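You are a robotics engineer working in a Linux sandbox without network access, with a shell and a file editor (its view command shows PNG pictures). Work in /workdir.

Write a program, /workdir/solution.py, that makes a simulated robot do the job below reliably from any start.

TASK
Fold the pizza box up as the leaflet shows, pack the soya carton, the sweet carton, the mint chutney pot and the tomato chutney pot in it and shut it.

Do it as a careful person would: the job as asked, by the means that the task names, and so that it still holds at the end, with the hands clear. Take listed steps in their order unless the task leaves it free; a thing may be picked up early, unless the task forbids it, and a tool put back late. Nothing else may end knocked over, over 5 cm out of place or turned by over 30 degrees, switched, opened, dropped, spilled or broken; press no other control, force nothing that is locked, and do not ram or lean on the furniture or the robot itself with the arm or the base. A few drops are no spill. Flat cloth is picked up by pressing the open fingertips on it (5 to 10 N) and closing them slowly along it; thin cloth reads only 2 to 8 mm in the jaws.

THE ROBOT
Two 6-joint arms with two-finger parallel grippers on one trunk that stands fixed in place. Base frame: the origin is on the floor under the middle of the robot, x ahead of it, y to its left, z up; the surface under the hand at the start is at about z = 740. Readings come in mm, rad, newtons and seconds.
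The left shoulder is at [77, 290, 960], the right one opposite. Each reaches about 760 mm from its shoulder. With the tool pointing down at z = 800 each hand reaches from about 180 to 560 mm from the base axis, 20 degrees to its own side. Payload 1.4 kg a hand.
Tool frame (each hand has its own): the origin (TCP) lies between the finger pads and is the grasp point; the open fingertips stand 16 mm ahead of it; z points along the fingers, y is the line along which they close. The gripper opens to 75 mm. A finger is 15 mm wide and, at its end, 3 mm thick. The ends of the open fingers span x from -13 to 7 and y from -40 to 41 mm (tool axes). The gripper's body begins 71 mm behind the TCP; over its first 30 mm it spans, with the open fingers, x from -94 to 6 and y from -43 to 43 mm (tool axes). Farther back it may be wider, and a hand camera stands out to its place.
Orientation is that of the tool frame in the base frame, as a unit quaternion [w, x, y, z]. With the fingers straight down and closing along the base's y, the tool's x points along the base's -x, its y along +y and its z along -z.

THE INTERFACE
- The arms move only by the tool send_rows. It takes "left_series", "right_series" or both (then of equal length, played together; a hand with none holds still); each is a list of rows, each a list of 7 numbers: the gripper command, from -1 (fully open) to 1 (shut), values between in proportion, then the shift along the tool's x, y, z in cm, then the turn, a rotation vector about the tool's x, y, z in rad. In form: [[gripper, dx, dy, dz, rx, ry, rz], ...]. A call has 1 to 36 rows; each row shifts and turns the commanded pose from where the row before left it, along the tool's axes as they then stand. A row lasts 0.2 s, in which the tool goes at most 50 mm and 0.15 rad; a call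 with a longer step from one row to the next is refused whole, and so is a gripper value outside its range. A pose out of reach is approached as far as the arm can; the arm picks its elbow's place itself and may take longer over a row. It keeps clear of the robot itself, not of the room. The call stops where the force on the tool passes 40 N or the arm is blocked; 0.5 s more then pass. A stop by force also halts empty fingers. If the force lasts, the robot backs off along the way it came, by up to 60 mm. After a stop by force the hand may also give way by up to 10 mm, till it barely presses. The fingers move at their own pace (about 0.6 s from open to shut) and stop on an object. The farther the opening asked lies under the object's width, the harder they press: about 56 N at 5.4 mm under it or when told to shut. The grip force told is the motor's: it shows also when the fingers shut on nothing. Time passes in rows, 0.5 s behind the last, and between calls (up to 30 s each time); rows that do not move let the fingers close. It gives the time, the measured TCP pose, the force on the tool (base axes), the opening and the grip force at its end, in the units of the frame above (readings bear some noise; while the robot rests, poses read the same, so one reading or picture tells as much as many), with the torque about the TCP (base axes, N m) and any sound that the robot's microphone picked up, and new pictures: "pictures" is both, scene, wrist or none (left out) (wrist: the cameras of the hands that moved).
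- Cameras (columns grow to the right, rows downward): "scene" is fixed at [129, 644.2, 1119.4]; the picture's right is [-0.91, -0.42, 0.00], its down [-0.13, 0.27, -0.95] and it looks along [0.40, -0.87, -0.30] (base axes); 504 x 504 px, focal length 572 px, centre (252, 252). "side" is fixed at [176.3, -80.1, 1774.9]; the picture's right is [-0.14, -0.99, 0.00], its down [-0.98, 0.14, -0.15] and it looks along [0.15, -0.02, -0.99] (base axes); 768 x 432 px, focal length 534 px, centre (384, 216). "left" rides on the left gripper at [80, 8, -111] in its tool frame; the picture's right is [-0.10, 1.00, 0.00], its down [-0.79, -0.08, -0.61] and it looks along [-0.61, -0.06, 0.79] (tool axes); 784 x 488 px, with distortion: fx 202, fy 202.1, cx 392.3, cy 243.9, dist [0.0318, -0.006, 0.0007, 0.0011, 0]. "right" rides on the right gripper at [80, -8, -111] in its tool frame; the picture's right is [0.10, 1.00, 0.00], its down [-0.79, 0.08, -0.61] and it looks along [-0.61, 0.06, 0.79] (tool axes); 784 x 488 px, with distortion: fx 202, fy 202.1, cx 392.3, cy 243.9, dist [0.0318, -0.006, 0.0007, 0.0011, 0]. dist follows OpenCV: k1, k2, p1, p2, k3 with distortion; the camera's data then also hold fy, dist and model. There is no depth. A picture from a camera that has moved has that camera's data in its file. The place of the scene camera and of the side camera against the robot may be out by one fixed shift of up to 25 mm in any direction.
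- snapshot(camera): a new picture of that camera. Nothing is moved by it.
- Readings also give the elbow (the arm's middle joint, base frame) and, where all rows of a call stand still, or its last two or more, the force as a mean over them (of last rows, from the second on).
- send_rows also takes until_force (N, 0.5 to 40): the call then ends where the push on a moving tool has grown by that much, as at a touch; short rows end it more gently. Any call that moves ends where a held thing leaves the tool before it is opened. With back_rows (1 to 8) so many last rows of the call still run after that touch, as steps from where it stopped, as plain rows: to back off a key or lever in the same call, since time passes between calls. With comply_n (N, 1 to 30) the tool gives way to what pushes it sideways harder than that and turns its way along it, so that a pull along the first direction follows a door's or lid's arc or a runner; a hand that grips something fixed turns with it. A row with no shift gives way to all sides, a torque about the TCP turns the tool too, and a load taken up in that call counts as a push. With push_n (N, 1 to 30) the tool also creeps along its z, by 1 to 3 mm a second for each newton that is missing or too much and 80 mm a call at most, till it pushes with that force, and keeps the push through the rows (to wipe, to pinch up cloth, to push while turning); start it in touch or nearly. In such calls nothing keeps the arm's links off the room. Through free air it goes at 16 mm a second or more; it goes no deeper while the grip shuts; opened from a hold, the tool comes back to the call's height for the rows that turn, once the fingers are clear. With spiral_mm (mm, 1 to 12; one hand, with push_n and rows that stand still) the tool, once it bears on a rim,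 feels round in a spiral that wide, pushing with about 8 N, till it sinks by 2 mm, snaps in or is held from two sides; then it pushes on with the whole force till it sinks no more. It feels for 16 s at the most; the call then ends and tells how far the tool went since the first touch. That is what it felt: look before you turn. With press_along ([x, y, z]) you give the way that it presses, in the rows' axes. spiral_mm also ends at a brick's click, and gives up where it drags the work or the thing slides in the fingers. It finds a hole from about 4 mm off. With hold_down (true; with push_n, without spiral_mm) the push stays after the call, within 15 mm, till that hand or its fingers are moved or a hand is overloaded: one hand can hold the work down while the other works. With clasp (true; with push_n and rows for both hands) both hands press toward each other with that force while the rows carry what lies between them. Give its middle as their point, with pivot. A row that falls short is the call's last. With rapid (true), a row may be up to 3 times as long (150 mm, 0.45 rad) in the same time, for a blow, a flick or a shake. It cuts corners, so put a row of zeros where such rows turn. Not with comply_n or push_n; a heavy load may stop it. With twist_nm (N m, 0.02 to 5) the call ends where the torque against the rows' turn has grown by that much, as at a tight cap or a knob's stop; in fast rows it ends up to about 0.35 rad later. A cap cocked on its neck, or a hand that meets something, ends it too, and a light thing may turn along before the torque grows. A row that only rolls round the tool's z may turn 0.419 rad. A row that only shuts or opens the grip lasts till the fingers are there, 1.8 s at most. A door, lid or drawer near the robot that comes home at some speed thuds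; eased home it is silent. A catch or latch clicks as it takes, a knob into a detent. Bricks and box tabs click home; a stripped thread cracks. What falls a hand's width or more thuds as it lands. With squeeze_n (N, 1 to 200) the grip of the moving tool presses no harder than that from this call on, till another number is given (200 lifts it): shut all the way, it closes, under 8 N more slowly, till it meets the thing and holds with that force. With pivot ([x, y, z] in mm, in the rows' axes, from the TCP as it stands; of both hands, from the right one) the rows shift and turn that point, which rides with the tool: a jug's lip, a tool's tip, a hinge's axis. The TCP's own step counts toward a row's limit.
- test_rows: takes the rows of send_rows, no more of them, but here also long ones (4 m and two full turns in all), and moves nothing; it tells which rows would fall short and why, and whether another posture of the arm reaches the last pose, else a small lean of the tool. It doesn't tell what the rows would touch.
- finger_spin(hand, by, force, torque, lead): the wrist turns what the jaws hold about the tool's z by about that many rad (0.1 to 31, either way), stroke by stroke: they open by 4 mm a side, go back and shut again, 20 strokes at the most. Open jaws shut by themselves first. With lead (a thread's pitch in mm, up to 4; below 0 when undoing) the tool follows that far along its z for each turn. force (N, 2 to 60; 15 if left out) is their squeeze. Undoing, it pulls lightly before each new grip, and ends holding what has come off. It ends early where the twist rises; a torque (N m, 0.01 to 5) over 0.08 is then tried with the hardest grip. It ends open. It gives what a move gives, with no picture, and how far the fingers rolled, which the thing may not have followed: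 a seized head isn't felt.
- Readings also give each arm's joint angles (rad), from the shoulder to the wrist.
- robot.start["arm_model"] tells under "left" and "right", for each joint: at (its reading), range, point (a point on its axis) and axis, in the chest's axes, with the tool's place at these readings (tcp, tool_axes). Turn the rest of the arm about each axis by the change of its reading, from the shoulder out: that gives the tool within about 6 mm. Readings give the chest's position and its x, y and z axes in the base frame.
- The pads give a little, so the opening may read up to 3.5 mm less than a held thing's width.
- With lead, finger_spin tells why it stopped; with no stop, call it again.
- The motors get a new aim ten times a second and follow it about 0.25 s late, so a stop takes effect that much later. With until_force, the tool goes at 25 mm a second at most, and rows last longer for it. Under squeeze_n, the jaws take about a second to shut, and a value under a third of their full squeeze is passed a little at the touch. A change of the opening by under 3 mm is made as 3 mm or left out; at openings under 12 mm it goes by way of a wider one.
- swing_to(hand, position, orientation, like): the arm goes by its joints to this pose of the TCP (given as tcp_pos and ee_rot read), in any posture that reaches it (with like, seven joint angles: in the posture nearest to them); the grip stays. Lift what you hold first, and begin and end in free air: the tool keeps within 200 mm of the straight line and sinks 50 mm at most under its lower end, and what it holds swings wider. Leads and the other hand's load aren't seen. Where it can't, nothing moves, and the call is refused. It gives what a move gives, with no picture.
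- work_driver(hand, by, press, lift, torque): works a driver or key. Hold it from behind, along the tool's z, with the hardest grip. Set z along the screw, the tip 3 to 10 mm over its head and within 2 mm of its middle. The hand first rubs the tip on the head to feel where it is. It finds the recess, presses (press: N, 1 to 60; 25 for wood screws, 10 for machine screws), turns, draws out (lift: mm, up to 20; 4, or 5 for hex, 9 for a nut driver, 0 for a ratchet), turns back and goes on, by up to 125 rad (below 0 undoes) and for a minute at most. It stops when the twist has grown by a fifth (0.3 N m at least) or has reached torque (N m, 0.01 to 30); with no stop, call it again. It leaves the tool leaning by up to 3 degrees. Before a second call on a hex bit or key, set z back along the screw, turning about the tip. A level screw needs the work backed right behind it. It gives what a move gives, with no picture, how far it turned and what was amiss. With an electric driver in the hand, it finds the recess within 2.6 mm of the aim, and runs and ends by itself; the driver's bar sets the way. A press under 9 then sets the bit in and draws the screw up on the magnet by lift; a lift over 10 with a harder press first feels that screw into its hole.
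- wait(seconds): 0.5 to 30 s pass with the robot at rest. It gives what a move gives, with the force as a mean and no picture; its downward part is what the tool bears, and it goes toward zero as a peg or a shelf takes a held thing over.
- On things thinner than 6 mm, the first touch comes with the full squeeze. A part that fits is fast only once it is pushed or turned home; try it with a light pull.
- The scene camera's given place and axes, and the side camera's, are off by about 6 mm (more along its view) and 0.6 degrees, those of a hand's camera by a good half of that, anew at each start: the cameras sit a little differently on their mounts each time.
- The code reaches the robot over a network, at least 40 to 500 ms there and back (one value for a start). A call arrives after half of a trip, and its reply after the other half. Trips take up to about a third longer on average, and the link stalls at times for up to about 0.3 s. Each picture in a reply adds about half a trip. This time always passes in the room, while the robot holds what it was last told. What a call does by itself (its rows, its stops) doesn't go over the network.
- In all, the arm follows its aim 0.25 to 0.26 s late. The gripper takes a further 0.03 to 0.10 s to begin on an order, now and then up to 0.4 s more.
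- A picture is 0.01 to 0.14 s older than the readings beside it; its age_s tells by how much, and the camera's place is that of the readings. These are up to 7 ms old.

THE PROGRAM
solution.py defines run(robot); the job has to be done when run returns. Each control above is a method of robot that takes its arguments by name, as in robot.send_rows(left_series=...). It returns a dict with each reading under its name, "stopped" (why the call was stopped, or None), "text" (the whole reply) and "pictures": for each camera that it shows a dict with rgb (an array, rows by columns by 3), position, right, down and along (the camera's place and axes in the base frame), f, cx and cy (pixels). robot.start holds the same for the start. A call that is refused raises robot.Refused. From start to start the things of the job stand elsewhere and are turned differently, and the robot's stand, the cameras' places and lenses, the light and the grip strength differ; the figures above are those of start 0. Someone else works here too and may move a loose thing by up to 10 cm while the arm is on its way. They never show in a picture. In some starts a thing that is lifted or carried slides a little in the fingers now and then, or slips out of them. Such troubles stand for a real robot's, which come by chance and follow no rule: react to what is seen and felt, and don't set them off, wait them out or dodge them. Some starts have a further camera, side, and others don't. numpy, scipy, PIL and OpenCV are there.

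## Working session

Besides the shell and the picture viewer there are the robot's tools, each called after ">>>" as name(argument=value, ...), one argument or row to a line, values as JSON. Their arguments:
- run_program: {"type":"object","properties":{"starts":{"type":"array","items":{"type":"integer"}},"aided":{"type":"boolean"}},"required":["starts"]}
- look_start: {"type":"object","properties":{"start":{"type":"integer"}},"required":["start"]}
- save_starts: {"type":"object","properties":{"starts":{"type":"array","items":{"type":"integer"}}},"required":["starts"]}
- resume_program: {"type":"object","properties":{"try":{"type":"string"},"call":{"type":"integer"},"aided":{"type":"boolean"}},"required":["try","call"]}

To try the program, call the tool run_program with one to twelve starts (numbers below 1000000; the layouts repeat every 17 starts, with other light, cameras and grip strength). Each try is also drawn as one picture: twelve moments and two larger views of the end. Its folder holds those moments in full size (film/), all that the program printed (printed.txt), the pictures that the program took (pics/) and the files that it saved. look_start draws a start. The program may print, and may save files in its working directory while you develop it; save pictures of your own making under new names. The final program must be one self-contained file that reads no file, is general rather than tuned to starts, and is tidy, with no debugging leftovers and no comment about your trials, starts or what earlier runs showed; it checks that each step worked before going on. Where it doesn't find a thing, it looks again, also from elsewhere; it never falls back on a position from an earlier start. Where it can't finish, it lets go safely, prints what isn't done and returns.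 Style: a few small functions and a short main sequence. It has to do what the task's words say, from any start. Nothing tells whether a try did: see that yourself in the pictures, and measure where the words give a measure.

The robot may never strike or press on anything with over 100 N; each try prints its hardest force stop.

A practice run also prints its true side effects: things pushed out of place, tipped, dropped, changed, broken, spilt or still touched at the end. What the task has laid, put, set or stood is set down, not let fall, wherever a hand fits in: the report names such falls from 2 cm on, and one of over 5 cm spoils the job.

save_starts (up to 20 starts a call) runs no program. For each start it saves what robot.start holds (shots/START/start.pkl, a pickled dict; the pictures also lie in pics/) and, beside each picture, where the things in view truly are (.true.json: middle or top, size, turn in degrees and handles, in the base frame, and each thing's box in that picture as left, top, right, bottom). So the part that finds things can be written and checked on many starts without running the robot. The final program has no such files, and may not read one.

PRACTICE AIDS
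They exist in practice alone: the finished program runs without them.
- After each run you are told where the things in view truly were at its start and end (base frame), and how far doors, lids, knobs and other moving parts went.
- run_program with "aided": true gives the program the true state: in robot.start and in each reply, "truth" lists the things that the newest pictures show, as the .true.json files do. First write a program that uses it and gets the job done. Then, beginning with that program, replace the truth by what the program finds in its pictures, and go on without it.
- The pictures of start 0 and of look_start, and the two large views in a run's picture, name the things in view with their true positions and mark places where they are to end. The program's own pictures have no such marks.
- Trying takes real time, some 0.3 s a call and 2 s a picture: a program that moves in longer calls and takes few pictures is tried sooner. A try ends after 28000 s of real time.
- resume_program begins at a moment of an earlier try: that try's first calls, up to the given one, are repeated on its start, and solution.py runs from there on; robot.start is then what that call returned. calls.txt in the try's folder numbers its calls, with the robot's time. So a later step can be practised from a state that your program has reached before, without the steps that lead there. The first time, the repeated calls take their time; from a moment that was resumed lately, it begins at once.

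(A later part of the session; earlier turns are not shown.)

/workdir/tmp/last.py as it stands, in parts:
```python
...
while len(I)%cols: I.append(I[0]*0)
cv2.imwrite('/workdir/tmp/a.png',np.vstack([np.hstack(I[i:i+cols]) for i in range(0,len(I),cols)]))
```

View /workdir/runs/120_start83/film.png

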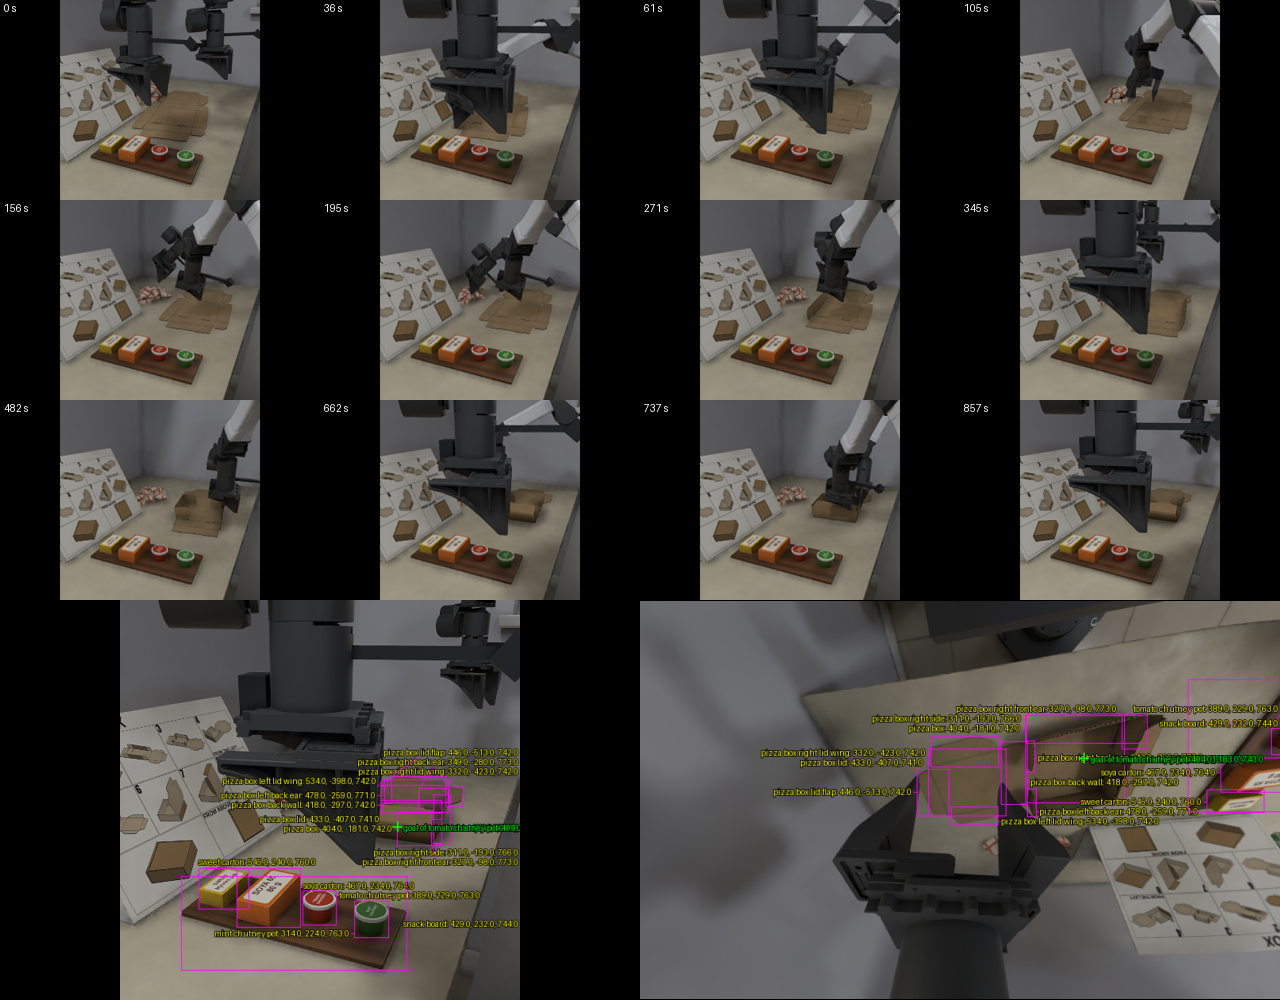

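```bash
cd /workdir && cat > tmp/crop.py <<'EOF'
# crop.py cols scale x0,y0,x1,y1 run:start:name ...
import sys,cv2,glob,numpy as np
cols,k=int(sys.argv[1]),float(sys.argv[2]); x0,y0,x1,y1=map(int,sys.argv[3].split(',')); I=[]
for a in sys.argv[4:]:
    run,s,n=a.split(':'); f=sorted(glob.glob(f'/workdir/runs/{int(run):03d}_start{s}/pics/{n}*.png'))[-1]
    im=cv2.imread(f)[y0:y1,x0:x1]; im=(255*(im/255.)**0.7).astype(np.uint8)
    im=cv2.resize(im,None,fx=k,fy=k,interpolation=cv2.INTER_CUBIC); cv2.putText(im,f"{s}:{f.split('/')[-1][:-4]}",(4,16),0,.5,(0,255,255),1); I.append(im)
while len(I)%cols: I.append(I[0]*0)
cv2.imwrite('/workdir/tmp/a.png',np.vstack([np.hstack(I[i:i+cols]) for i in range(0,len(I),cols)]))
EOF
python3 tmp/crop.py 3 1.3 240,20,560,300 120:83:292 120:83:330 120:83:373 120:83:385 120:83:413 120:83:466; cat src/f_survey.py src/g_fold.py src/j_towel.py
```

```text
# ---------------------------------------------------------------- finding and moving the box

VIEWS = {'right': [((360, -200, 900), (180, 20, 180)), ((390, -140, 850), (115, 15, 90)), ((290, -160, 840), (135, 10, 0)),
                   ((430, -260, 840), (200, 25, 200)), ((380, -300, 850), (260, 15, 270)), ((300, -260, 830), (230, 5, 0))],
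         'left': [((330, 60, 900), (130, 20, 130)), ((380, 20, 850), (80, 25, 110)), ((270, 60, 850), (70, 12, 0)),
                  ((370, 70, 860), (120, 5, 90)), ((280, 0, 840), (170, 10, 120)), ((300, -30, 840), (210, 15, 120)),
                  ((440, -100, 815), (95, 35, 95)), ((330, -110, 810), (95, 35, 95)), ((330, -80, 810), (185, 8, 150))]}
CAMERA = vec(80, 0, -111)   # in the tool frame
CLEAR = 62.0                # a fingertip this high passes over the walls
BLANK_MIDDLE = vec(0, 72, 0)
BLANK_SPREAD = 145.0        # how far the flat blank's weight lies from its middle
# The notches in one side of the blank: mouth, seat, and the least and greatest heading at which a finger can push there.
NOTCHES = [(vec(129, 165, 0), vec(106, 153, 0), 140, 265), (vec(106, -168, 0), vec(90, -151, 0), 75, 195),
           (vec(100, 328, 0), vec(83, 313, 0), 170, 270)]


def survey(arm, turns):
    """Looks at the flat blank from several sides, which also shows the arm's flaws, and tells where this arm finds it."""
    world = arm.world
    before = world.state.copy(), world.spread.copy()
    for enough in (5, 3):
        world.state, world.spread = (part.copy() for part in before)
        pictures = [arm.picture(tip_at(point, down(*way), OPEN), height=0) for point, way in VIEWS[arm.hand]]
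        world.learn_fingertips(pictures)
        seen = 0
        for picture in pictures:
            if not seen:
                world.search(picture, turns)
            seen += world.see(picture, 80) > 0
        D('survey', seen, world.state[:3])  #dev
        if seen >= enough:
            return world.state[:3].copy()
    raise Stuck('the blank was not found')


def overhead(arm, x, y, height=340, yaw=0):
    """The aim that has a hand's camera look down on a point of the box."""
    lean = 27 if arm.hand == 'left' else 0
    return arm.job.aim(vec(x, y, 0) + rx(lean) @ (height * EZ), rx(lean) @ down(yaw, lean / 5), on=CAMERA)


def look(arm, *views, jaws=OPEN):
    """Finds the box, and the angles of the creases that are in doubt; a further view is taken only if need be."""
    world, (point, way) = arm.world, VIEWS[arm.hand][0]
    whole = overhead(arm, 85, 20, 310) if arm.hand == 'left' else overhead(arm, 65, 20)
    for view in (*views, whole, overhead(arm, 70, 20, 290), tip_at(point, down(*way))):
        if arm.margin(view) > 0.02:
            picture = arm.picture(view._replace(jaws=jaws))
            if world.locate(picture, 58):
                D('look', '%d/%d' % tuple(SCORE), world.state[:3], *[f'{n}:{a:.0f}' for n, a, d in zip(CREASES, world.angles, world.doubts) if n in NEW])  #dev
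                NEW.clear()  #dev
                return picture
            D('blind')  #dev
    raise Stuck('the box is out of sight')


def come_down(arm, point, R, jaws, height=CLEAR + 10):
    """Brings the fingertips straight down to a point of the box frame, without touching anything."""
    high, low = arm.job.aim((point[0], point[1], height), R, jaws), arm.job.aim(point, R, jaws)
    arm.travel(high, squeeze_n=200)
    arm.settle(high, 3)
    arm.move(low, step=15, free=True)
    arm.settle(low, 2)


def pin(arm, x, y, R, jaws=OPEN, press=20.0):
    """Holds the box's floor down on the table with the fingertips."""
    come_down(arm, (x, y, 17), R, jaws)
    arm.move(arm.job.aim((x, y, 0.5), R), arm.job.aim((x, y, 2.5), R, force=-press * EZ), step=4)


def unpin(arm):
    """Stops pressing, rises over the walls and draws back the way the hand leans."""
    p, R = arm.pose()
    arm.move(Aim(p, R), Aim(p + 8 * EZ, R), step=4)
    away = -R[:, 2] * (1, 1, 0)
    arm.move(Aim(p + 50 * EZ + 25 * away, R), Aim(p + 75 * EZ + 100 * away, R), step=20, free=True)


def off(place, goal):
    """How far a place (x, y and heading) of the box is from another, weighted by what matters for the arms' reach."""
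    shift = goal - place + (rz(goal[2]) - rz(place[2])) @ BLANK_MIDDLE
    return np.linalg.norm([1.2 * shift[0], 0.8 * shift[1], 2.6 * wrap(shift[2])])


def extent(place):
    """How far the flat blank reaches ahead and to the left, where the other things stand."""
    return (EDGE_POINT @ rz(-place[2])).max(0)[:2] + place[:2]


def shoved(place, seat, way):
    """The places through which the flat blank slides as a point of it is pushed at a heading, one for each 5 mm."""
    yaw, step, contact = place[2], rz(way) @ (5 * EX), vec(*place[:2], 0) + rz(place[2]) @ seat
    for _ in range(28):
        lever, contact = rz(yaw) @ (seat - BLANK_MIDDLE), contact + step
        yaw += np.degrees(np.cross(lever, step)[2] / (BLANK_SPREAD ** 2 + lever @ lever))
        yield vec(*(contact - rz(yaw) @ seat)[:2], yaw)


def best_shove(arm, goal):
    """The aims of the push within reach that brings the flat blank nearest to a place: into a notch, and on with it."""
    def cost(after):
        return off(after, goal) + 2 * np.maximum(extent(after) - free, 0).sum()

    job, place = arm.job, arm.world.state[:3]
    free = np.maximum(extent(place), extent(goal) + 5)
    edge = job.table_edge = min(job.table_edge, (EDGE_POINT @ rz(-place[2]))[:, 0].min() + place[0] + 25)
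    mirrored = [(mouth * (-1, 1, 1), seat * (-1, 1, 1), 180 - first, 180 - last) for mouth, seat, first, last in NOTCHES]
    shoves = [(*min((cost(after), 5 * count) for count, after in enumerate(shoved(place, seat, way), 1)), way, mouth, seat)
              for mouth, seat, first, last in NOTCHES + mirrored for way in place[2] + np.linspace(first, last, 16)]
    for _, length, way, mouth, seat in sorted(shoves, key=lambda shove: shove[0]):
        inward, along = (links(arm.hand)[0][1] - arm.world.origin) @ arm.world.axes - seat, rz(way - place[2]) @ EX
        lean = np.interp(np.hypot(*inward[:2]), (330, 630), (0, 43))
        for R in (down(heading(inward), lean, heading(inward)), *(rz(-place[2]) @ down(yaw, out) for out in (8, 18) for yaw in (90, 270))):
            aims = [job.aim(point, R, 0, force, TIP + 5 * EX * (lean > 5)) for point, force in (
                (mouth + 15 * EZ, NO_FORCE), (mouth, -2 * EZ), (seat, (seat - mouth) / 12 - 2 * EZ),
                (seat + length * along, 2.5 * along - 2 * EZ))]
            on_towel = job.towel is not None and np.linalg.norm(aims[1].p + aims[1].R @ TIP - job.towel) < 105
            if aims[1].p[0] > edge and not on_towel and arm.ease(aims[0].shifted(50 * EZ), *aims) > 0.08:
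                D('shove', seat[:2], wrap(way), length, list(shoved(place, seat, way))[length // 5 - 1])  #dev
                return aims
    raise Stuck('the blank is out of reach')


def shove_blank(arm, goal):
    """Pushes the flat blank toward a place, with the shut fingertips sliding on the table."""
    over, *stroke = best_shove(arm, goal)
    arm.travel(over.shifted(50 * EZ), height=0, squeeze_n=200)
    arm.move(over, step=15, free=True)
    arm.settle(over, 2)
    arm.move(*stroke, step=8)
    D('shoved', arm.pose()[0] - stroke[-1].p)  #dev
    unpin(arm)


def pull_box(arm, goal):
    """Slides the box to a place by the wall that the hand pinches."""
    world, point, R = arm.world, arm.point(), arm.world.axes.T @ arm.pose()[1]
    world.state[:3] = goal
    arm.follow(arm.job.aim(point, R), step=12)
    arm.settle(arm.job.aim(point, R), 4)
    world.state[:2] += (world.axes @ (arm.point() - point))[:2]


def carry_box(arm, goal):
    """Takes the box by its far side and slides it to a place."""
    come_down(arm, (-90, 30, 22), down(90), 55)
    if 1 < arm.work_jaws(0, 20) < 6:
        pull_box(arm, goal)
    arm.withdraw(45)


def place_box(arm, goal, within=12.0):
    """Brings the box to a place, unless it lies there within so many mm."""
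    for tries in range(10):
        if off(arm.world.state[:3], goal) < within + 2 * tries:
            return
        (carry_box if arm.world.angle('side-') > 60 else shove_blank)(arm, goal)
        look(arm)
    raise Stuck('the box does not slide')


# ---------------------------------------------------------------- creasing

# For each level crease: x and y where one hand holds the card down, where along the crease the other lifts and where it folds,
# the angle that it folds to and the least angle that the panel may spring back to. The flap keeps enough spring to hold the lid shut.
BENDS = {'side-': (15, -42, 65, 30, 147, 74.5), 'side+': (-5, -42, 65, 30, 147, 74.5), 'wing-': (24, 176, 282, 244, 165, 87),
         'wing+': (-35, 156, 280, 225, 168, 89.5), 'flap': (25, 188, -24, -24, 146, 70)}


class Straddle:
    """A hand over a level crease, with its inner finger over the card and its outer finger at the panel's edge.

    Places are given by how far they lie outside the crease and above the table. A positive lean raises the outer finger;
    the pitch leans the hand along the crease, away from the other hand.
    """

    def __init__(self, arm, crease, along, pitch):
        panel = PANELS[crease]
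        self.arm, self.out, self.length = arm, panel.out, (panel.outline @ panel.out[:2]).max() - panel.at
        self.hinge = panel.at * panel.out + along * np.abs(np.cross(panel.out, EZ))
        self.pitch = pitch * abs(panel.out[0])
        self.sense = min((1, -1), key=lambda s: abs(arm.solve(*arm.job.aim(self.hinge, down(heading(self.out) + 90 * s))[:2])[0][5]))

    def aim(self, finger, out, up, lean, width, push=(0, 0), jaws=None):
        """The aim that has the tip of the outer (1) or inner (-1) finger at a place and pushes outward and upward with it."""
        across = rz(heading(self.out))
        R = across @ ry(-lean) @ across.T @ down(heading(self.out) + 90 * self.sense, self.pitch, 90)
        corner = TIP + vec(6 * np.sign(R[1, 0] * self.pitch), finger * self.sense * width / 2, 0)
        return self.arm.job.aim(self.hinge + out * self.out + up * EZ, R, jaws or width, push[0] * self.out + push[1] * EZ, corner)

    def station(self, angle, push=0.0, gap=0.0, climb=0.0):
        """The aim of the outer finger that holds the panel at an angle: by its edge, and from upright on by its face."""
        (s, c), radius = sincos(angle), self.length - 12
        lean, width = np.interp(angle, (40, 160), (-6, 0)), np.interp(angle, (30, 90, 160), (60, 40, 30))
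        if angle > 90:
            return self.aim(1, radius * c + 1.5 * s + gap, radius * s + 1.5 * (1 - c), lean, width, push * vec(-s, c) + climb * vec(c, s))
        rise = np.interp(angle, (12, 30, 90), (-0.2, 0.3, 0.1))
        return self.aim(1, self.length * c + gap, max(1.5, self.length * s - 12), lean, width, (-push, push * rise + climb))

    def contact(self):
        """The angle at which the outer finger holds the panel, and how much nearer the crease than meant its tip lies."""
        tip = self.arm.point(self.arm.at) - self.hinge
        out, up = tip @ self.out, tip[2]
        if out < 0:
            return heading((out, up - 3)) % 360, self.length - 12 - np.hypot(out, up - 3)
        angle = np.degrees(np.arccos(min(out / self.length, 0.95)))
        return angle, self.length * sincos(angle)[0] - 12 - up

    def descend(self, aim):
        high = aim._replace(p=vec(*aim.p[:2], TABLE + CLEAR + 20))
        self.arm.travel(high, height=0, squeeze_n=200)
        self.arm.settle(high, 4)
        self.arm.move(aim, step=15, free=True)
        self.arm.settle(aim, 2)

    def lift_edge(self):
        """Stands on the inner finger, takes the flat panel's edge with the very tip of the outer one and leans over with it.

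        Tells whether the edge went so far that it stays clear of the table.
        """
        def stand(lean, drag, jaws=self.length - 6):
            return self.aim(-1, foot, 2.5, lean, max(jaws, arm.width - 1), (-drag, -23), jaws)

        arm, foot = self.arm, self.length + 7 - OPEN
        self.descend(self.aim(-1, foot, 9, 1, OPEN))
        arm.move(self.aim(-1, foot, 0.5, 1, OPEN), stand(1, 2, OPEN), stand(-4.3, 2, OPEN), step=4)
        arm.follow(stand(-4.3, 5), squeeze_n=8, rest=3)
        arm.follow(stand(-2, 7), turn=0.01)
        for lean, turn in ((1, 0.015), (18, 0.06), (27, 0.07)):
            arm.follow(stand(lean, 7.5), turn=turn, squeeze_n=12)
            if arm.grip < 2:
                break
        D('edge', lean, arm.width, arm.grip)  #dev
        arm.follow(stand(min(lean, 8), 0, OPEN), self.aim(-1, foot, 12, 2, OPEN), squeeze_n=200)
        return lean > 20

    def fold_over(self, rest, peak):
        """Sweeps a raised panel upright, presses it on step by step to the peak angle and lets it spring back."""
        arm, start, push = self.arm, max(12, rest - 15), 3.5
        self.descend(self.station(start, gap=9).shifted(3 * EZ))
        arm.move(self.station(start, gap=6), *(self.station(angle, 5 if rest < 40 else np.interp(angle - rest, (0, 30), (0, 3)))
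                                               for angle in np.arange(start, max(rest + 25, 75), 10)), step=5)
        angle, low = self.contact()
        trace = [round(angle), round(low)]  #dev
        for _ in range(14):
            if angle > peak - 3 or push > 12:
                break
            arm.move(self.station(min(angle + 18, peak), push, climb=np.clip(0.12 * low, -1.5, 2.5)), step=6)
            before, (angle, low) = angle, self.contact()
            push += 1.5 * (angle < before + 7)
            trace += [round(angle), round(low)]  #dev
        D('peak', *[f'{a}/{b}' for a, b in zip(trace[::2], trace[1::2])], push)  #dev
        arm.move(*map(self.station, np.linspace(angle, min(angle, 75), 5)), self.aim(1, 20, CLEAR, 0, 48), step=12, free=True)


def bend(holder, folder, crease, place):
    """Lifts a flat panel's edge and folds the panel over, with the card held down, till it stays up."""
    world, (x, y, lift_at, fold_at, peak, least) = folder.world, BENDS[crease]
    for _ in range(6):
        rest = world.angle(crease)
        if rest > least:
            return
        if off(world.state[:3], place) > 24:
            holder.park()
            place_box(folder, place)
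        lifter, sweeper = Straddle(folder, crease, lift_at, 0), Straddle(folder, crease, fold_at, 28)
        folder.travel(sweeper.station(90).shifted(vec(0, -40, 70)), height=0)
        pin(holder, x, y, down(-80, 47, -70) if PANELS[crease].parent == 'lid' else rx(34) @ down(0, 10), 0, 20)
        world.expect(crease, 10, 5)
        if rest > 20 or any(lifter.lift_edge() for _ in range(2)):
            world.expect(crease, 58, 24)
            sweeper.fold_over(rest, peak)
            peak, least = min(peak + 4, 171), least - 1.5
        unpin(holder)
        look(folder, sweeper.aim(1, -10, 100, 0, OPEN))
    raise Stuck(f'the {crease} panel does not stay up')




# ---------------------------------------------------------------- the towel

def beside_blank(world):
    return world.origin + world.axes @ vec(-180, 250, 20)


def reaching(arm, point, lean, jaws):
    """The aim of a hand that points away from its shoulder, with its fingertips at a point."""
    inward = heading(links(arm.hand)[0][1] - point)
    return tip_at(point, down(inward, lean, inward), jaws)


def towel_middle(picture, camera, around):
    """The middle of the biggest patch of red checks near a point; None if there is none."""
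    grid = table_grid(-300, 300, -300, 300, 3, 0) + around
    red = (colour_share(colours_at(picture, project(picture, camera, grid)), (-8, 24)) > 0.15).astype(np.uint8)
    _, _, patches, middles = cv2.connectedComponentsWithStats(cv2.morphologyEx(red, cv2.MORPH_CLOSE, np.ones((15, 15))))
    area, column, row = max(zip(patches[1:, cv2.CC_STAT_AREA], *middles[1:].T), default=(0, 0, 0))
    SCORE[0] = area  #dev
    return grid[round(row), round(column)] if area > 600 else None


def find_towel(arm, around):
    """Looks out toward a point for the towel."""
    shoulder = links(arm.hand)[0][1]
    far = min(np.linalg.norm((around - shoulder)[:2]) - 50, 545)
    picture = arm.picture(reaching(arm, shoulder + rz(heading(around - shoulder)) @ vec(far, 0, -60), np.interp(far, (400, 545), (14, 32)), OPEN))
    found = towel_middle(picture, arm.world.camera(picture), around)
    D('towel', found, SCORE[0], SPY.T.get('towel', {}).get('centre'))  #dev
    return found


def move_towel(holder, arm, start, goal):
    """Takes the crumpled towel a little before its middle, draws it off the blank and lays it with its middle at a goal.

    A towel that is caught is not tugged at: the blank is let go along with it. Tells whether the towel came free.
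    """
    def hold(middle, height, jaws=None):
        point = middle + back * inward + height * EZ
        return reaching(arm, point, np.interp(np.linalg.norm((point - shoulder)[:2]), (470, 600), (25, 44)), jaws)

    shoulder = links(arm.hand)[0][1]
    inward = rz(heading(shoulder - goal)) @ EX
    for back in range(25, 70, 5):
        if arm.margin(hold(goal, 70)) > 0.06:
            break
    arm.travel(hold(start, 80, OPEN), squeeze_n=200)
    pin(holder, 0, -30, rx(30) @ down(0, 10), 0)
    arm.move(hold(start, -13), step=12)
    arm.work_jaws(0, 40)
    D('towel grip', arm.width, back)  #dev
    for stop in np.linspace(start, goal + 35 * EZ, int(np.linalg.norm(goal - start) / 12) + 2):
        arm.follow(hold(stop, 0), step=12)
        came_free = np.linalg.norm((arm.pose()[0] - hold(stop, 0).p)[:2]) < 18
        D('draw', arm.pose()[0] - hold(stop, 0).p)  #dev
        if not came_free:
            arm.follow(Aim(*arm.pose()), step=5)
            break
    unpin(holder)
    arm.follow(hold(goal, 35), hold(goal, 0), step=15)
    D('towel there', arm.width)  #dev
    arm.work_jaws(OPEN)
    arm.move(hold(goal, 85).shifted(50 * inward), step=15, free=True)
    return came_free
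```

View /workdir/tmp/a.png

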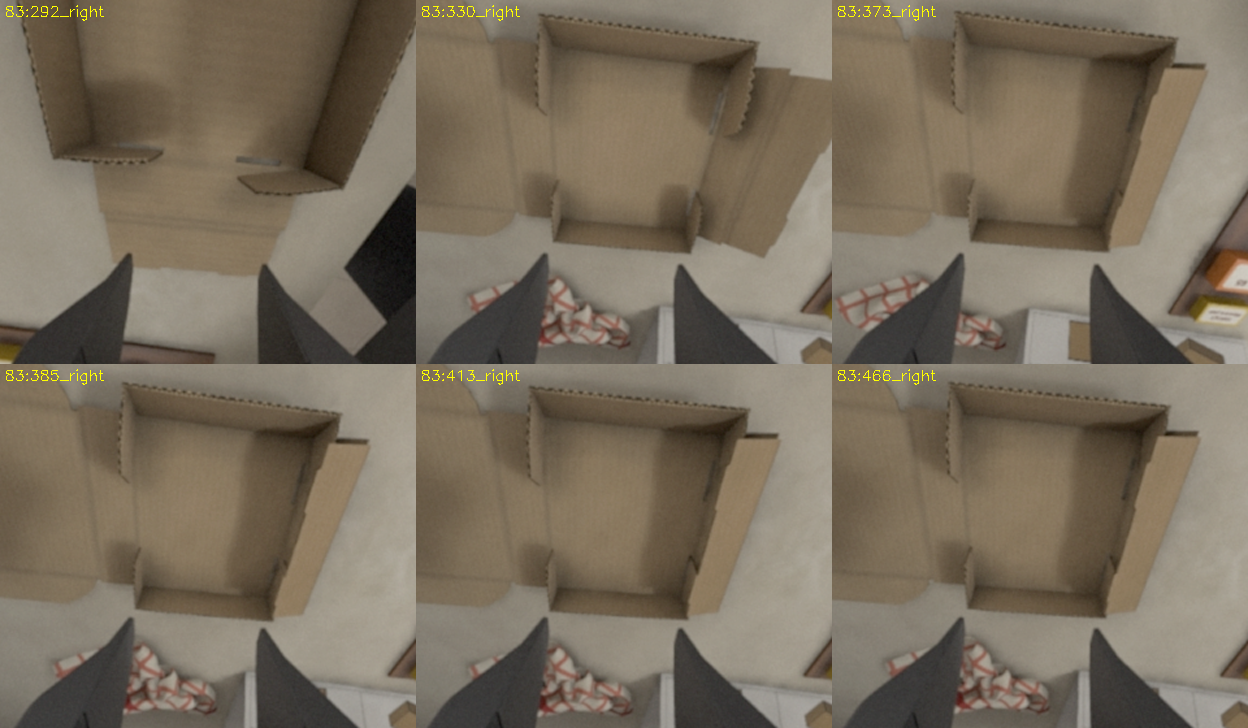

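```bash
cd /workdir && cp solution.py tmp/solution_120.py && cp -r src tmp/src_ctx17 && cat dev/all.py && cat sm brief | head -40 && ./mk all
```

```text
LAST=99
def experiment(j):
    for i,(what,step) in enumerate(STEPS):
        if i<getattr(j,'done',0) or i>LAST: continue
        persist(j,step); j.done=i+1; D('=== %d'%i,what,'t=%.0f'%j.reply['t']); cp('s%d'%i)
#!/bin/bash
# sm run [from-step-marker] : compact output
cd /workdir; for d in runs/$(printf %03d $1)_*${S}; do echo; echo "${d#runs/}"; grep -v '^\s*$' $d/printed.txt | { if [ -n "$2" ]; then sed -n "/=== $2/,\$p"; else cat; fi; } | { if [ -n "$3" ]; then sed "/=== $3/q"; else cat; fi; } | grep -vE "${X:-shove}" | sed -E 's/ look [0-9\/]+ \[[^]]*\]/ L/; s/=== ([0-9]).* t=/==\1 t/; s/box\(([0-9]+),(-?[0-9]+),[01],([0-9]+),0\)/@\1,\2,\3/; s/([0-9])\.[0-9]?([] ])/\1\2/g; s/ +/ /g; s/\[ /[/g; s/ \]/]/g; s/ $//; s/side/s/g; s/front ear/fe/g; s/back ear/be/g' | cut -c1-${W:-110} | tr '\n' '|'; done; echo
#!/bin/bash
cd /workdir; for d in runs/$(printf %03d $1)_*; do echo -n "${d#runs/}: "; grep -E 'MISHAP|EXC|===|shut\?|##|With the|way home' $d/printed.txt | grep -v 'heard\|left the tool' | sed -E 's/^([0-9]+) === ([0-9]).*/\1=\2/; s/ +/ /g' | cut -c1-90 | tr '\n' '|'; echo; done
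```

>>> run_program(
  starts=[83,8,14],
  aided=true,
)

```text
start 83: the program ran to its end; ended at 1145 s after 635 calls; force stops 0; side effects: none; picture: runs/121_start83/film.png
truly, at the start (base frame, mm): pizza box middle [478.0, -81.0, 742.0], turned -168.0 degrees; soya carton middle [467.0, 234.0, 764.0], turned -86.0 degrees; pizza box inside top [479.0, -83.0, 743.0], turned -168.0 degrees; sweet carton middle [545.0, 240.0, 760.0], turned -86.0 degrees; mint chutney pot middle [314.0, 224.0, 763.0], turned -86.0 degrees; tomato chutney pot middle [389.0, 229.0, 763.0], turned -86.0 degrees; snack board middle [429.0, 232.0, 744.0], turned -86.0 degrees; pizza box right front ear middle [345.0, 11.0, 742.0], turned to 0.0 degrees (shut 90.0, open 0.0); pizza box right side middle [369.0, -104.0, 742.0], turned to 0.1 degrees (shut 90.0, open 0.0); pizza box right back ear middle [393.0, -218.0, 742.0], turned to -0.0 degrees (shut 90.0, open 0.0); pizza box inner wall middle [443.0, 88.0, 742.0], turned to -0.0 degrees (shut 90.0, open 0.0); pizza box front wall middle [454.0, 33.0, 742.0], turned to -0.0 degrees (shut 90.0, open 0.0); pizza box wall top middle [448.0, 61.0, 742.0], turned to -0.0 degrees (shut 90.0, open 0.0); pizza box back wall middle [502.0, -195.0, 742.0], turned to 0.1 degrees (shut 90.0, open 0.0); pizza box left front ear middle [563.0, 57.0, 742.0], turned to -0.0 degrees (shut 90.0, open 0.0); pizza box right lid wing middle [427.0, -329.0, 742.0], turned to -0.0 degrees (shut 90.0, open 0.0)
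truly, at the end (base frame, mm): pizza box middle [382.0, -91.0, 741.0], turned -174.0 degrees; soya carton middle [416.0, -77.0, 759.0], turned -84.0 degrees; pizza box inside top [383.0, -93.0, 743.0], turned -174.0 degrees; sweet carton middle [349.0, -102.0, 755.0], turned 6.0 degrees; mint chutney pot middle [341.0, -49.0, 758.0], turned -87.0 degrees; tomato chutney pot middle [372.0, -146.0, 758.0], turned -125.0 degrees; pizza box lid middle [383.0, -96.0, 788.0], turned to 91.8 degrees (shut 90.0, open 0.0); pizza box wall top middle [373.0, -3.0, 792.0], turned to 90.4 degrees (shut 90.0, open 0.0); pizza box right lid wing middle [300.0, -102.0, 769.0], turned to 87.9 degrees (shut 90.0, open 0.0); pizza box right side middle [296.0, -100.0, 767.0], turned to 89.4 degrees (shut 90.0, open 0.0); pizza box right front ear middle [316.0, -9.0, 767.0], turned to 89.6 degrees (shut 90.0, open 0.0); pizza box inner wall middle [374.0, -7.0, 767.0], turned to 88.8 degrees (shut 90.0, open 0.0); pizza box lid flap middle [374.0, -10.0, 764.0], turned to 88.5 degrees (shut 90.0, open 0.0); pizza box front wall middle [373.0, 0.0, 767.0], turned to 89.4 degrees (shut 90.0, open 0.0); pizza box right back ear middle [333.0, -185.0, 767.0], turned to 90.0 degrees (shut 90.0, open 0.0); pizza box left front ear middle [430.0, 3.0, 767.0], turned to 89.6 degrees (shut 90.0, open 0.0)
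truly, parts that move: pizza box right front ear turns from 90 (shut) to 0 (open) degrees: 0 at the start, -17.8 to 154.5 on the way, 89.6 at the end; pizza box right side turns from 90 (shut) to 0 (open) degrees: 0.1 at the start, 0.1 to 142.8 on the way, 89.4 at the end; pizza box right back ear turns from 90 (shut) to 0 (open) degrees: -0 at the start, -17.7 to 164.2 on the way, 90 at the end; pizza box inner wall turns from 90 (shut) to 0 (open) degrees: -0 at the start, -0 to 108.8 on the way, 88.8 at the end; pizza box front wall turns from 90 (shut) to 0 (open) degrees: -0 at the start, -0 to 90.7 on the way, 89.4 at the end; pizza box wall top turns from 90 (shut) to 0 (open) degrees: -0 at the start, -0 to 98.5 on the way, 90.4 at the end; pizza box back wall turns from 90 (shut) to 0 (open) degrees: 0.1 at the start, -1.1 to 90.4 on the way, 90.4 at the end; pizza box left front ear turns from 90 (shut) to 0 (open) degrees: -0 at the start, -15 to 167.4 on the way, 89.6 at the end

start 8: the program ran to its end; ended at 234 s after 101 calls; force stops 0; side effects: none; picture: runs/121_start8/film.png
truly, at the start (base frame, mm): pizza box middle [426.0, -42.0, 742.0], turned -135.0 degrees; soya carton middle [509.0, 363.0, 764.0], turned -18.0 degrees; pizza box inside top [427.0, -44.0, 743.0], turned -135.0 degrees; sweet carton middle [534.0, 438.0, 760.0], turned -18.0 degrees; mint chutney pot middle [461.0, 218.0, 763.0], turned -19.0 degrees; tomato chutney pot middle [484.0, 289.0, 763.0], turned -18.0 degrees; pizza box right front ear middle [264.0, -39.0, 742.0], turned to 0.0 degrees (shut 90.0, open 0.0); pizza box front wall middle [343.0, 40.0, 742.0], turned to 0.0 degrees (shut 90.0, open 0.0); pizza box wall top middle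 [323.0, 60.0, 742.0], turned to 0.0 degrees (shut 90.0, open 0.0); pizza box inner wall middle [303.0, 80.0, 742.0], turned to 0.0 degrees (shut 90.0, open 0.0); pizza box right side middle [347.0, -122.0, 741.0], turned to 0.0 degrees (shut 90.0, open 0.0); pizza box left front ear middle [421.0, 119.0, 742.0], turned to 0.0 degrees (shut 90.0, open 0.0); pizza box left side middle [504.0, 37.0, 742.0], turned to -0.0 degrees (shut 90.0, open 0.0); pizza box right back ear middle [429.0, -203.0, 742.0], turned to 0.1 degrees (shut 90.0, open 0.0); snack board middle [497.0, 327.0, 744.0], turned -18.0 degrees; pizza box back wall middle [508.0, -125.0, 742.0], turned to 0.1 degrees (shut 90.0, open 0.0)
truly, at the end (base frame, mm): pizza box middle [408.0, -101.0, 742.0], turned -138.0 degrees; soya carton middle [509.0, 363.0, 764.0], turned -18.0 degrees; pizza box inside top [409.0, -103.0, 743.0], turned -138.0 degrees; sweet carton middle [534.0, 438.0, 760.0], turned -18.0 degrees; mint chutney pot middle [461.0, 218.0, 763.0], turned -19.0 degrees; tomato chutney pot middle [484.0, 289.0, 763.0], turned -18.0 degrees; pizza box back wall middle [486.0, -189.0, 742.0], turned to 0.2 degrees (shut 90.0, open 0.0); pizza box right side middle [325.0, -176.0, 742.0], turned to 0.1 degrees (shut 90.0, open 0.0); pizza box right back ear middle [403.0, -262.0, 742.0], turned to 0.4 degrees (shut 90.0, open 0.0); pizza box left side middle [492.0, -27.0, 742.0], turned to 0.0 degrees (shut 90.0, open 0.0); pizza box left back ear middle [569.0, -114.0, 742.0], turned to 0.8 degrees (shut 90.0, open 0.0); pizza box lid middle [560.0, -272.0, 743.0], turned to 0.7 degrees (shut 90.0, open 0.0); pizza box front wall middle [331.0, -14.0, 742.0], turned to -0.0 degrees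 (shut 90.0, open 0.0); pizza box right lid wing middle [487.0, -342.0, 743.0], turned to -0.0 degrees (shut 90.0, open 0.0); pizza box right front ear middle [247.0, -88.0, 742.0], turned to 1.0 degrees (shut 90.0, open 0.0); pizza box wall top middle [312.0, 7.0, 742.0], turned to 0.0 degrees (shut 90.0, open 0.0)
truly, parts that move: pizza box right front ear turns from 90 (shut) to 0 (open) degrees: 0 at the start, 0 to 1.2 on the way, 1 at the end; pizza box front wall turns from 90 (shut) to 0 (open) degrees: 0 at the start, 0 to 0.1 on the way, -0 at the end; pizza box wall top turns from 90 (shut) to 0 (open) degrees: 0 at the start, 0 to 0 on the way, 0 at the end; pizza box inner wall turns from 90 (shut) to 0 (open) degrees: 0 at the start, 0 to 0 on the way, 0 at the end; pizza box right side turns from 90 (shut) to 0 (open) degrees: 0 at the start, 0 to 0.1 on the way, 0.1 at the end; pizza box left front ear turns from 90 (shut) to 0 (open) degrees: 0 at the start, 0 to 0 on the way, 0 at the end; pizza box left side turns from 90 (shut) to 0 (open) degrees: -0 at the start, -0.2 to -0 on the way, 0 at the end; pizza box right back ear turns from 90 (shut) to 0 (open) degrees: 0.1 at the start, 0 to 0.4 on the way, 0.4 at the end

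start 14: the program ran to its end; ended at 180 s after 68 calls; force stops 0; side effects: none; picture: runs/121_start14/film.png
truly, at the start (base frame, mm): pizza box middle [427.0, -91.0, 742.0], turned -151.0 degrees; soya carton middle [456.0, 227.0, 764.0], turned -108.0 degrees; pizza box inside top [427.0, -92.0, 743.0], turned -151.0 degrees; sweet carton middle [531.0, 202.0, 760.0], turned -108.0 degrees; mint chutney pot middle [310.0, 275.0, 763.0], turned -108.0 degrees; tomato chutney pot middle [382.0, 252.0, 763.0], turned -108.0 degrees; pizza box right front ear middle [272.0, -43.0, 742.0], turned to 0.0 degrees (shut 90.0, open 0.0); snack board middle [420.0, 239.0, 744.0], turned -108.0 degrees; pizza box right side middle [329.0, -146.0, 742.0], turned to 0.1 degrees (shut 90.0, open 0.0); pizza box front wall middle [369.0, 11.0, 742.0], turned to -0.0 degrees (shut 90.0, open 0.0); pizza box wall top middle [355.0, 36.0, 742.0], turned to 0.0 degrees (shut 90.0, open 0.0); pizza box inner wall middle [342.0, 60.0, 742.0], turned to 0.0 degrees (shut 90.0, open 0.0); pizza box right back ear middle [386.0, -247.0, 742.0], turned to -0.0 degrees (shut 90.0, open 0.0); pizza box left front ear middle [466.0, 66.0, 742.0], turned to -0.0 degrees (shut 90.0, open 0.0); pizza box back wall middle [484.0, -193.0, 742.0], turned to 0.6 degrees (shut 90.0, open 0.0); pizza box left side middle [524.0, -36.0, 742.0], turned to -0.0 degrees (shut 90.0, open 0.0)
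truly, at the end (base frame, mm): pizza box middle [434.0, -94.0, 742.0], turned -152.0 degrees; soya carton middle [456.0, 227.0, 764.0], turned -108.0 degrees; pizza box inside top [435.0, -96.0, 743.0], turned -152.0 degrees; sweet carton middle [531.0, 202.0, 760.0], turned -108.0 degrees; mint chutney pot middle [310.0, 275.0, 763.0], turned -108.0 degrees; tomato chutney pot middle [382.0, 252.0, 763.0], turned -108.0 degrees; pizza box back wall middle [488.0, -198.0, 742.0], turned to 0.6 degrees (shut 90.0, open 0.0); pizza box right back ear middle [389.0, -249.0, 742.0], turned to 0.0 degrees (shut 90.0, open 0.0); pizza box right side middle [335.0, -146.0, 742.0], turned to 0.1 degrees (shut 90.0, open 0.0); pizza box left back ear middle [587.0, -146.0, 742.0], turned to 0.0 degrees (shut 90.0, open 0.0); pizza box lid middle [540.0, -297.0, 744.0], turned to 0.6 degrees (shut 90.0, open 0.0); pizza box left side middle [533.0, -43.0, 742.0], turned to 0.0 degrees (shut 90.0, open 0.0); pizza box right lid wing middle [451.0, -347.0, 744.0], turned to -0.0 degrees (shut 90.0, open 0.0); pizza box front wall middle [380.0, 9.0, 742.0], turned to 0.1 degrees (shut 90.0, open 0.0); pizza box left lid wing middle [631.0, -252.0, 744.0], turned to 0.1 degrees (shut 90.0, open 0.0); pizza box right front ear middle [281.0, -42.0, 742.0], turned to 0.6 degrees (shut 90.0, open 0.0)
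truly, parts that move: pizza box right front ear turns from 90 (shut) to 0 (open) degrees: 0 at the start, 0 to 0.6 on the way, 0.6 at the end; pizza box right side turns from 90 (shut) to 0 (open) degrees: 0.1 at the start, 0.1 to 0.1 on the way, 0.1 at the end; pizza box front wall turns from 90 (shut) to 0 (open) degrees: -0 at the start, -0 to 0.1 on the way, 0.1 at the end; pizza box wall top turns from 90 (shut) to 0 (open) degrees: 0 at the start, -0.1 to 0 on the way, -0.1 at the end; pizza box inner wall turns from 90 (shut) to 0 (open) degrees: 0 at the start, 0 to 0.1 on the way, 0.1 at the end; pizza box right back ear turns from 90 (shut) to 0 (open) degrees: -0 at the start, -0 to -0 on the way, 0 at the end; pizza box left front ear turns from 90 (shut) to 0 (open) degrees: -0 at the start, -0 to -0 on the way, 0 at the end; pizza box back wall turns from 90 (shut) to 0 (open) degrees: 0.6 at the start, 0.3 to 0.6 on the way, 0.6 at the end
```

```bash
cd /workdir; grep -v '^\s*$' runs/121_start8/printed.txt | cut -c1-130; echo; grep -v '^\s*$' runs/121_start14/printed.txt | cut -c1-130;  grep -v '^\s*$' runs/121_start83/printed.txt | sed -n '/=== 2/,/=== 5/p' | cut -c1-110; ls runs/121_start8/pics runs/121_start14/pics | grep png | tr '\n' ' '
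```

```text
10 survey 6 [422.9 -54.7 222.8]  box(426,-42,1,225,0)
11 towel [ 739.9 -229.7  760. ] 2203 [751.0, -218.0, 762.0] 
11 shove [-106.  153.] -122.2 140 [ 381.5 -101.4  198.3] 
17 shoved [-0.8  1.3 -1. ]  lid=1 box(377,-124,1,213,0)
20 look 0/199 [ 373.5 -132.5  210.9]  be-=1 box(376,-126,1,214,0)
20 shove [-106.  153.] -109.1 125 [ 379.5 -187.4  186.4] 
27 shoved [-6.3 -0.6 -1.4]  box(373,-198,1,197,0)
30 look 0/132 [ 363.4 -210.5  194.3]  box(373,-200,1,197,0)
30 shove [  90. -151.] 29.3 70 [ 395.4 -199.8  182.1] 
34 MISHAP the right hand fell short  box(380,-205,1,197,0)
48 survey 6 [ 375.8 -216.9  193.9]  fe+=1 box(383,-207,1,196,0)
48 shove [106. 153.] 98.9 50 [ 390.6 -177.8  186.3] 
53 shoved [-1.1  8.7 -2.8]  box(392,-156,1,190,0)
56 look 95/232 [ 385.6 -168.8  187.4] 
62 survey 6 [ 385.4 -168.3  187.6] 
72 survey 9 [ 382.  -157.2  189. ] 
72 joined [ 381.5 -158.3  189.2] 
74 === 0 find the blank and the snacks t=184 
75 towel [ 597.5 -459.1  760. ] 1477 [576.0, -475.0, 761.0] 
82 towel grip 9.3 25 
83 draw [-5.1 -0.3 -7.9] 
84 draw [-3.8 -2.5 -4.5] 
85 draw [-7.1 -4.9 -4.5] 
86 draw [-11.8 -10.5  -6. ] 
87 draw [-9.1 -9.2 -5. ]  box(393,-155,0,192,0)
88 draw [-6.3 -8.  -3.7] 
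89 draw [ -8.2 -10.1  -5.1]  back=2
90 draw [-10.3 -14.   -8.3] 
91 draw [-12.6 -12.1  -9.2] 
92 draw [-12.5 -14.9 -10.4]  box(395,-154,0,193,0)
97 towel there 3.8  back=1 box(408,-101,1,222,0)
101 look 0/236 [ 395.2 -106.5  220.3] 
101 MISHAP the towel is caught on the blank 
EXC Hopeless('the towel is caught on the blank') ['experiment:1980', 'persist:1864', 'return_towel:1700']
101 end t=234 

10 survey 6 [412.8 -93.5 208.4]  box(427,-91,1,209,0)
11 towel [ 681.  -257.9  760. ] 2361 [698.0, -264.0, 763.0] 
11 shove [-106.  153.] -120.0 140 [ 399.4 -148.6  181.3] 
18 shoved [-5.3  2.3 -1.6]  lid=1 box(396,-166,1,191,0)
21 look 0/129 [ 376.1 -169.5  189.9]  box(394,-166,1,191,0)
21 shove [  90. -151.] 8.9 30 [ 393.9 -174.2  185. ] 
26 shoved [11.8  6.4  3. ]  box(418,-163,1,187,0)
29 look 234/234 [ 398.1 -160.8  185.8]  box(422,-161,1,186,0)
35 survey 6 [ 401.2 -161.2  186.1] 
45 survey 9 [ 408.9 -169.7  185.1] 
45 joined [ 407.5 -167.6  185.1] 
47 === 0 find the blank and the snacks t=131 
48 towel [ 594.1 -374.2  760. ] 2118 [610.0, -381.0, 762.0] 
56 towel grip 4.3 25  lid=0
57 draw [ 0.8 -7.1 -0.8] 
58 draw [ -2.9 -11.1  -0.1] 
59 draw [ -8.4 -17.   -1.8] 
64 towel there 4.0  box(434,-94,1,208,0)
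68 look 0/251 [ 416.8 -101.7  206.6] 
68 MISHAP the towel is caught on the blank 
EXC Hopeless('the towel is caught on the blank') ['experiment:1980', 'persist:1864', 'return_towel:1700']
68 end t=180 
187 === 2 raise the sides t=358 
199 look 236/236 [ 375.1 -173.5  187.1]  box(396,-161,1,189,0)
218 ear [-1.   1.9 -0.4]  be-=168 side-=87 box(394,-161,1,189,0)
233 ear [-1.6  0.2  0.4]  side+=87 be+=164 be-=88 side-=80
240 look 121/121 [ 376.1 -169.1  187.5] back ear+:84 back ear-:87  side+=82 be+=85
255 ear [ 2.6 -1.2 -1.8]  fe-=167 side-=88 box(396,-161,0,190,0)
272 ear [-2.9  1.1 -0.4]  fe+=154 side+=87 fe-=88 side-=81 box(391,-162,0,190,0)
279 look 87/86 [ 375.2 -176.2  187.5] front ear+:80 front ear-:89  fe+=81 side+=82
279 === 3 turn the ears in t=544 
286 look 248/248 [ 381.  -177.5  184.9]  box(402,-166,1,187,0)
299 under [  58.5 -186.1   -0. ] [87.  50.5 27.6]  side+=80 back=2 box(397,-167,15,187,5)
301 down [  58.8 -185.8    0.1] [85.8 48.8  9.2]  side+=87 inner=4 front=8 top=4 back=0 box(397,-166,0,187,0)
315 look 189/189 [ 376.4 -177.1  185. ] front:41 top:3 inner:4  side+=82 inner=1 front=42 top=1 near15
315 === 4 raise the front wall t=611 
322 look 246/246 [ 386.6 -178.2  184.8]  box(407,-167,1,187,0)
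335 roll [-151.7   58.3] 0.0  fe+=88 side+=91 front=51 box(404,-168,0,187,0)
336 roll [-125.    70.4] 0.0  front=67 top=2
337 roll [-106.    76.2] 0.0  fe+=89 inner=2 front=80
338 roll [-85.9  80.6] 0.0  fe+=90 inner=7 front=91 top=9 fe-=91
339 roll [-70.7  79. ] -1.5  fe+=94 inner=13 top=28 fe-=94
340 roll [-59.1  69.8] -3.0  fe+=94 inner=15 top=48 fe-=98
341 roll [-53.8  51.4] -4.0  fe+=93 inner=14 top=81 fe-=98
342 roll [-57.   37.5] -5.0  fe+=90 inner=20 top=98 fe-=93 side-=91
343 roll [-65.2  22.7] -5.0  inner=49 fe-=92
344 roll [-70.2  17.6] -4.0  inner=59 top=98 fe-=91
345 roll [-70.7  16.3] -2.0  inner=61 front=89 fe-=90
347 jam [ 62.1 -84.4  15.9] 16.0 28.8  inner=92 front=90 top=76 side-=88
351 pinch [ 61.7 -87.4  13.1] 8.6 40.0  inner=108 top=72
  ## 363 heard : click, click
363 press 21 [ 62.9 -88.1  19.4] [-0.2  0.2 23.4]  side+=89 inner=90 top=91 side-=89 box(383,-93,1,187,0)
368 look 297/294 [ 363.1 -104.1  185.2] front:92 top:87 inner:89 side+:93 front ear+:85 side-:87 front ear-:87
368 === 5 roll and lock the front wall t=700 
000_left.png 000_right.png 000_scene.png 000_side.png 003_left.png 006_right.png 008_right.png 009_right.png 011_right.png 012_right.png 014_right.png 015_right.png 028_right.png 039_right.png 041_right.png 042_right.png 044_right.png 045_right.png 047_right.png 048_right.png 051_left.png 053_left.png 054_left.png 056_left.png 057_left.png 059_left.png 060_left.png 062_left.png 063_left.png 064_left.png 067_right.png 092_right.png 000_left.png 000_right.png 000_scene.png 000_side.png 003_left.png 006_right.png 008_right.png 009_right.png 011_right.png 012_right.png 014_right.png 015_right.png 027_right.png 040_right.png 054_left.png 057_right.png 059_right.png 060_right.png 061_right.png 063_right.png 064_right.png 074_right.png 075_right.png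 077_right.png 078_right.png 079_right.png 081_right.png 082_right.png 085_left.png 086_left.png 087_left.png 089_left.png 090_left.png 091_left.png 092_left.png 094_left.png 095_left.png 096_left.png 099_right.png 129_right.png 
```

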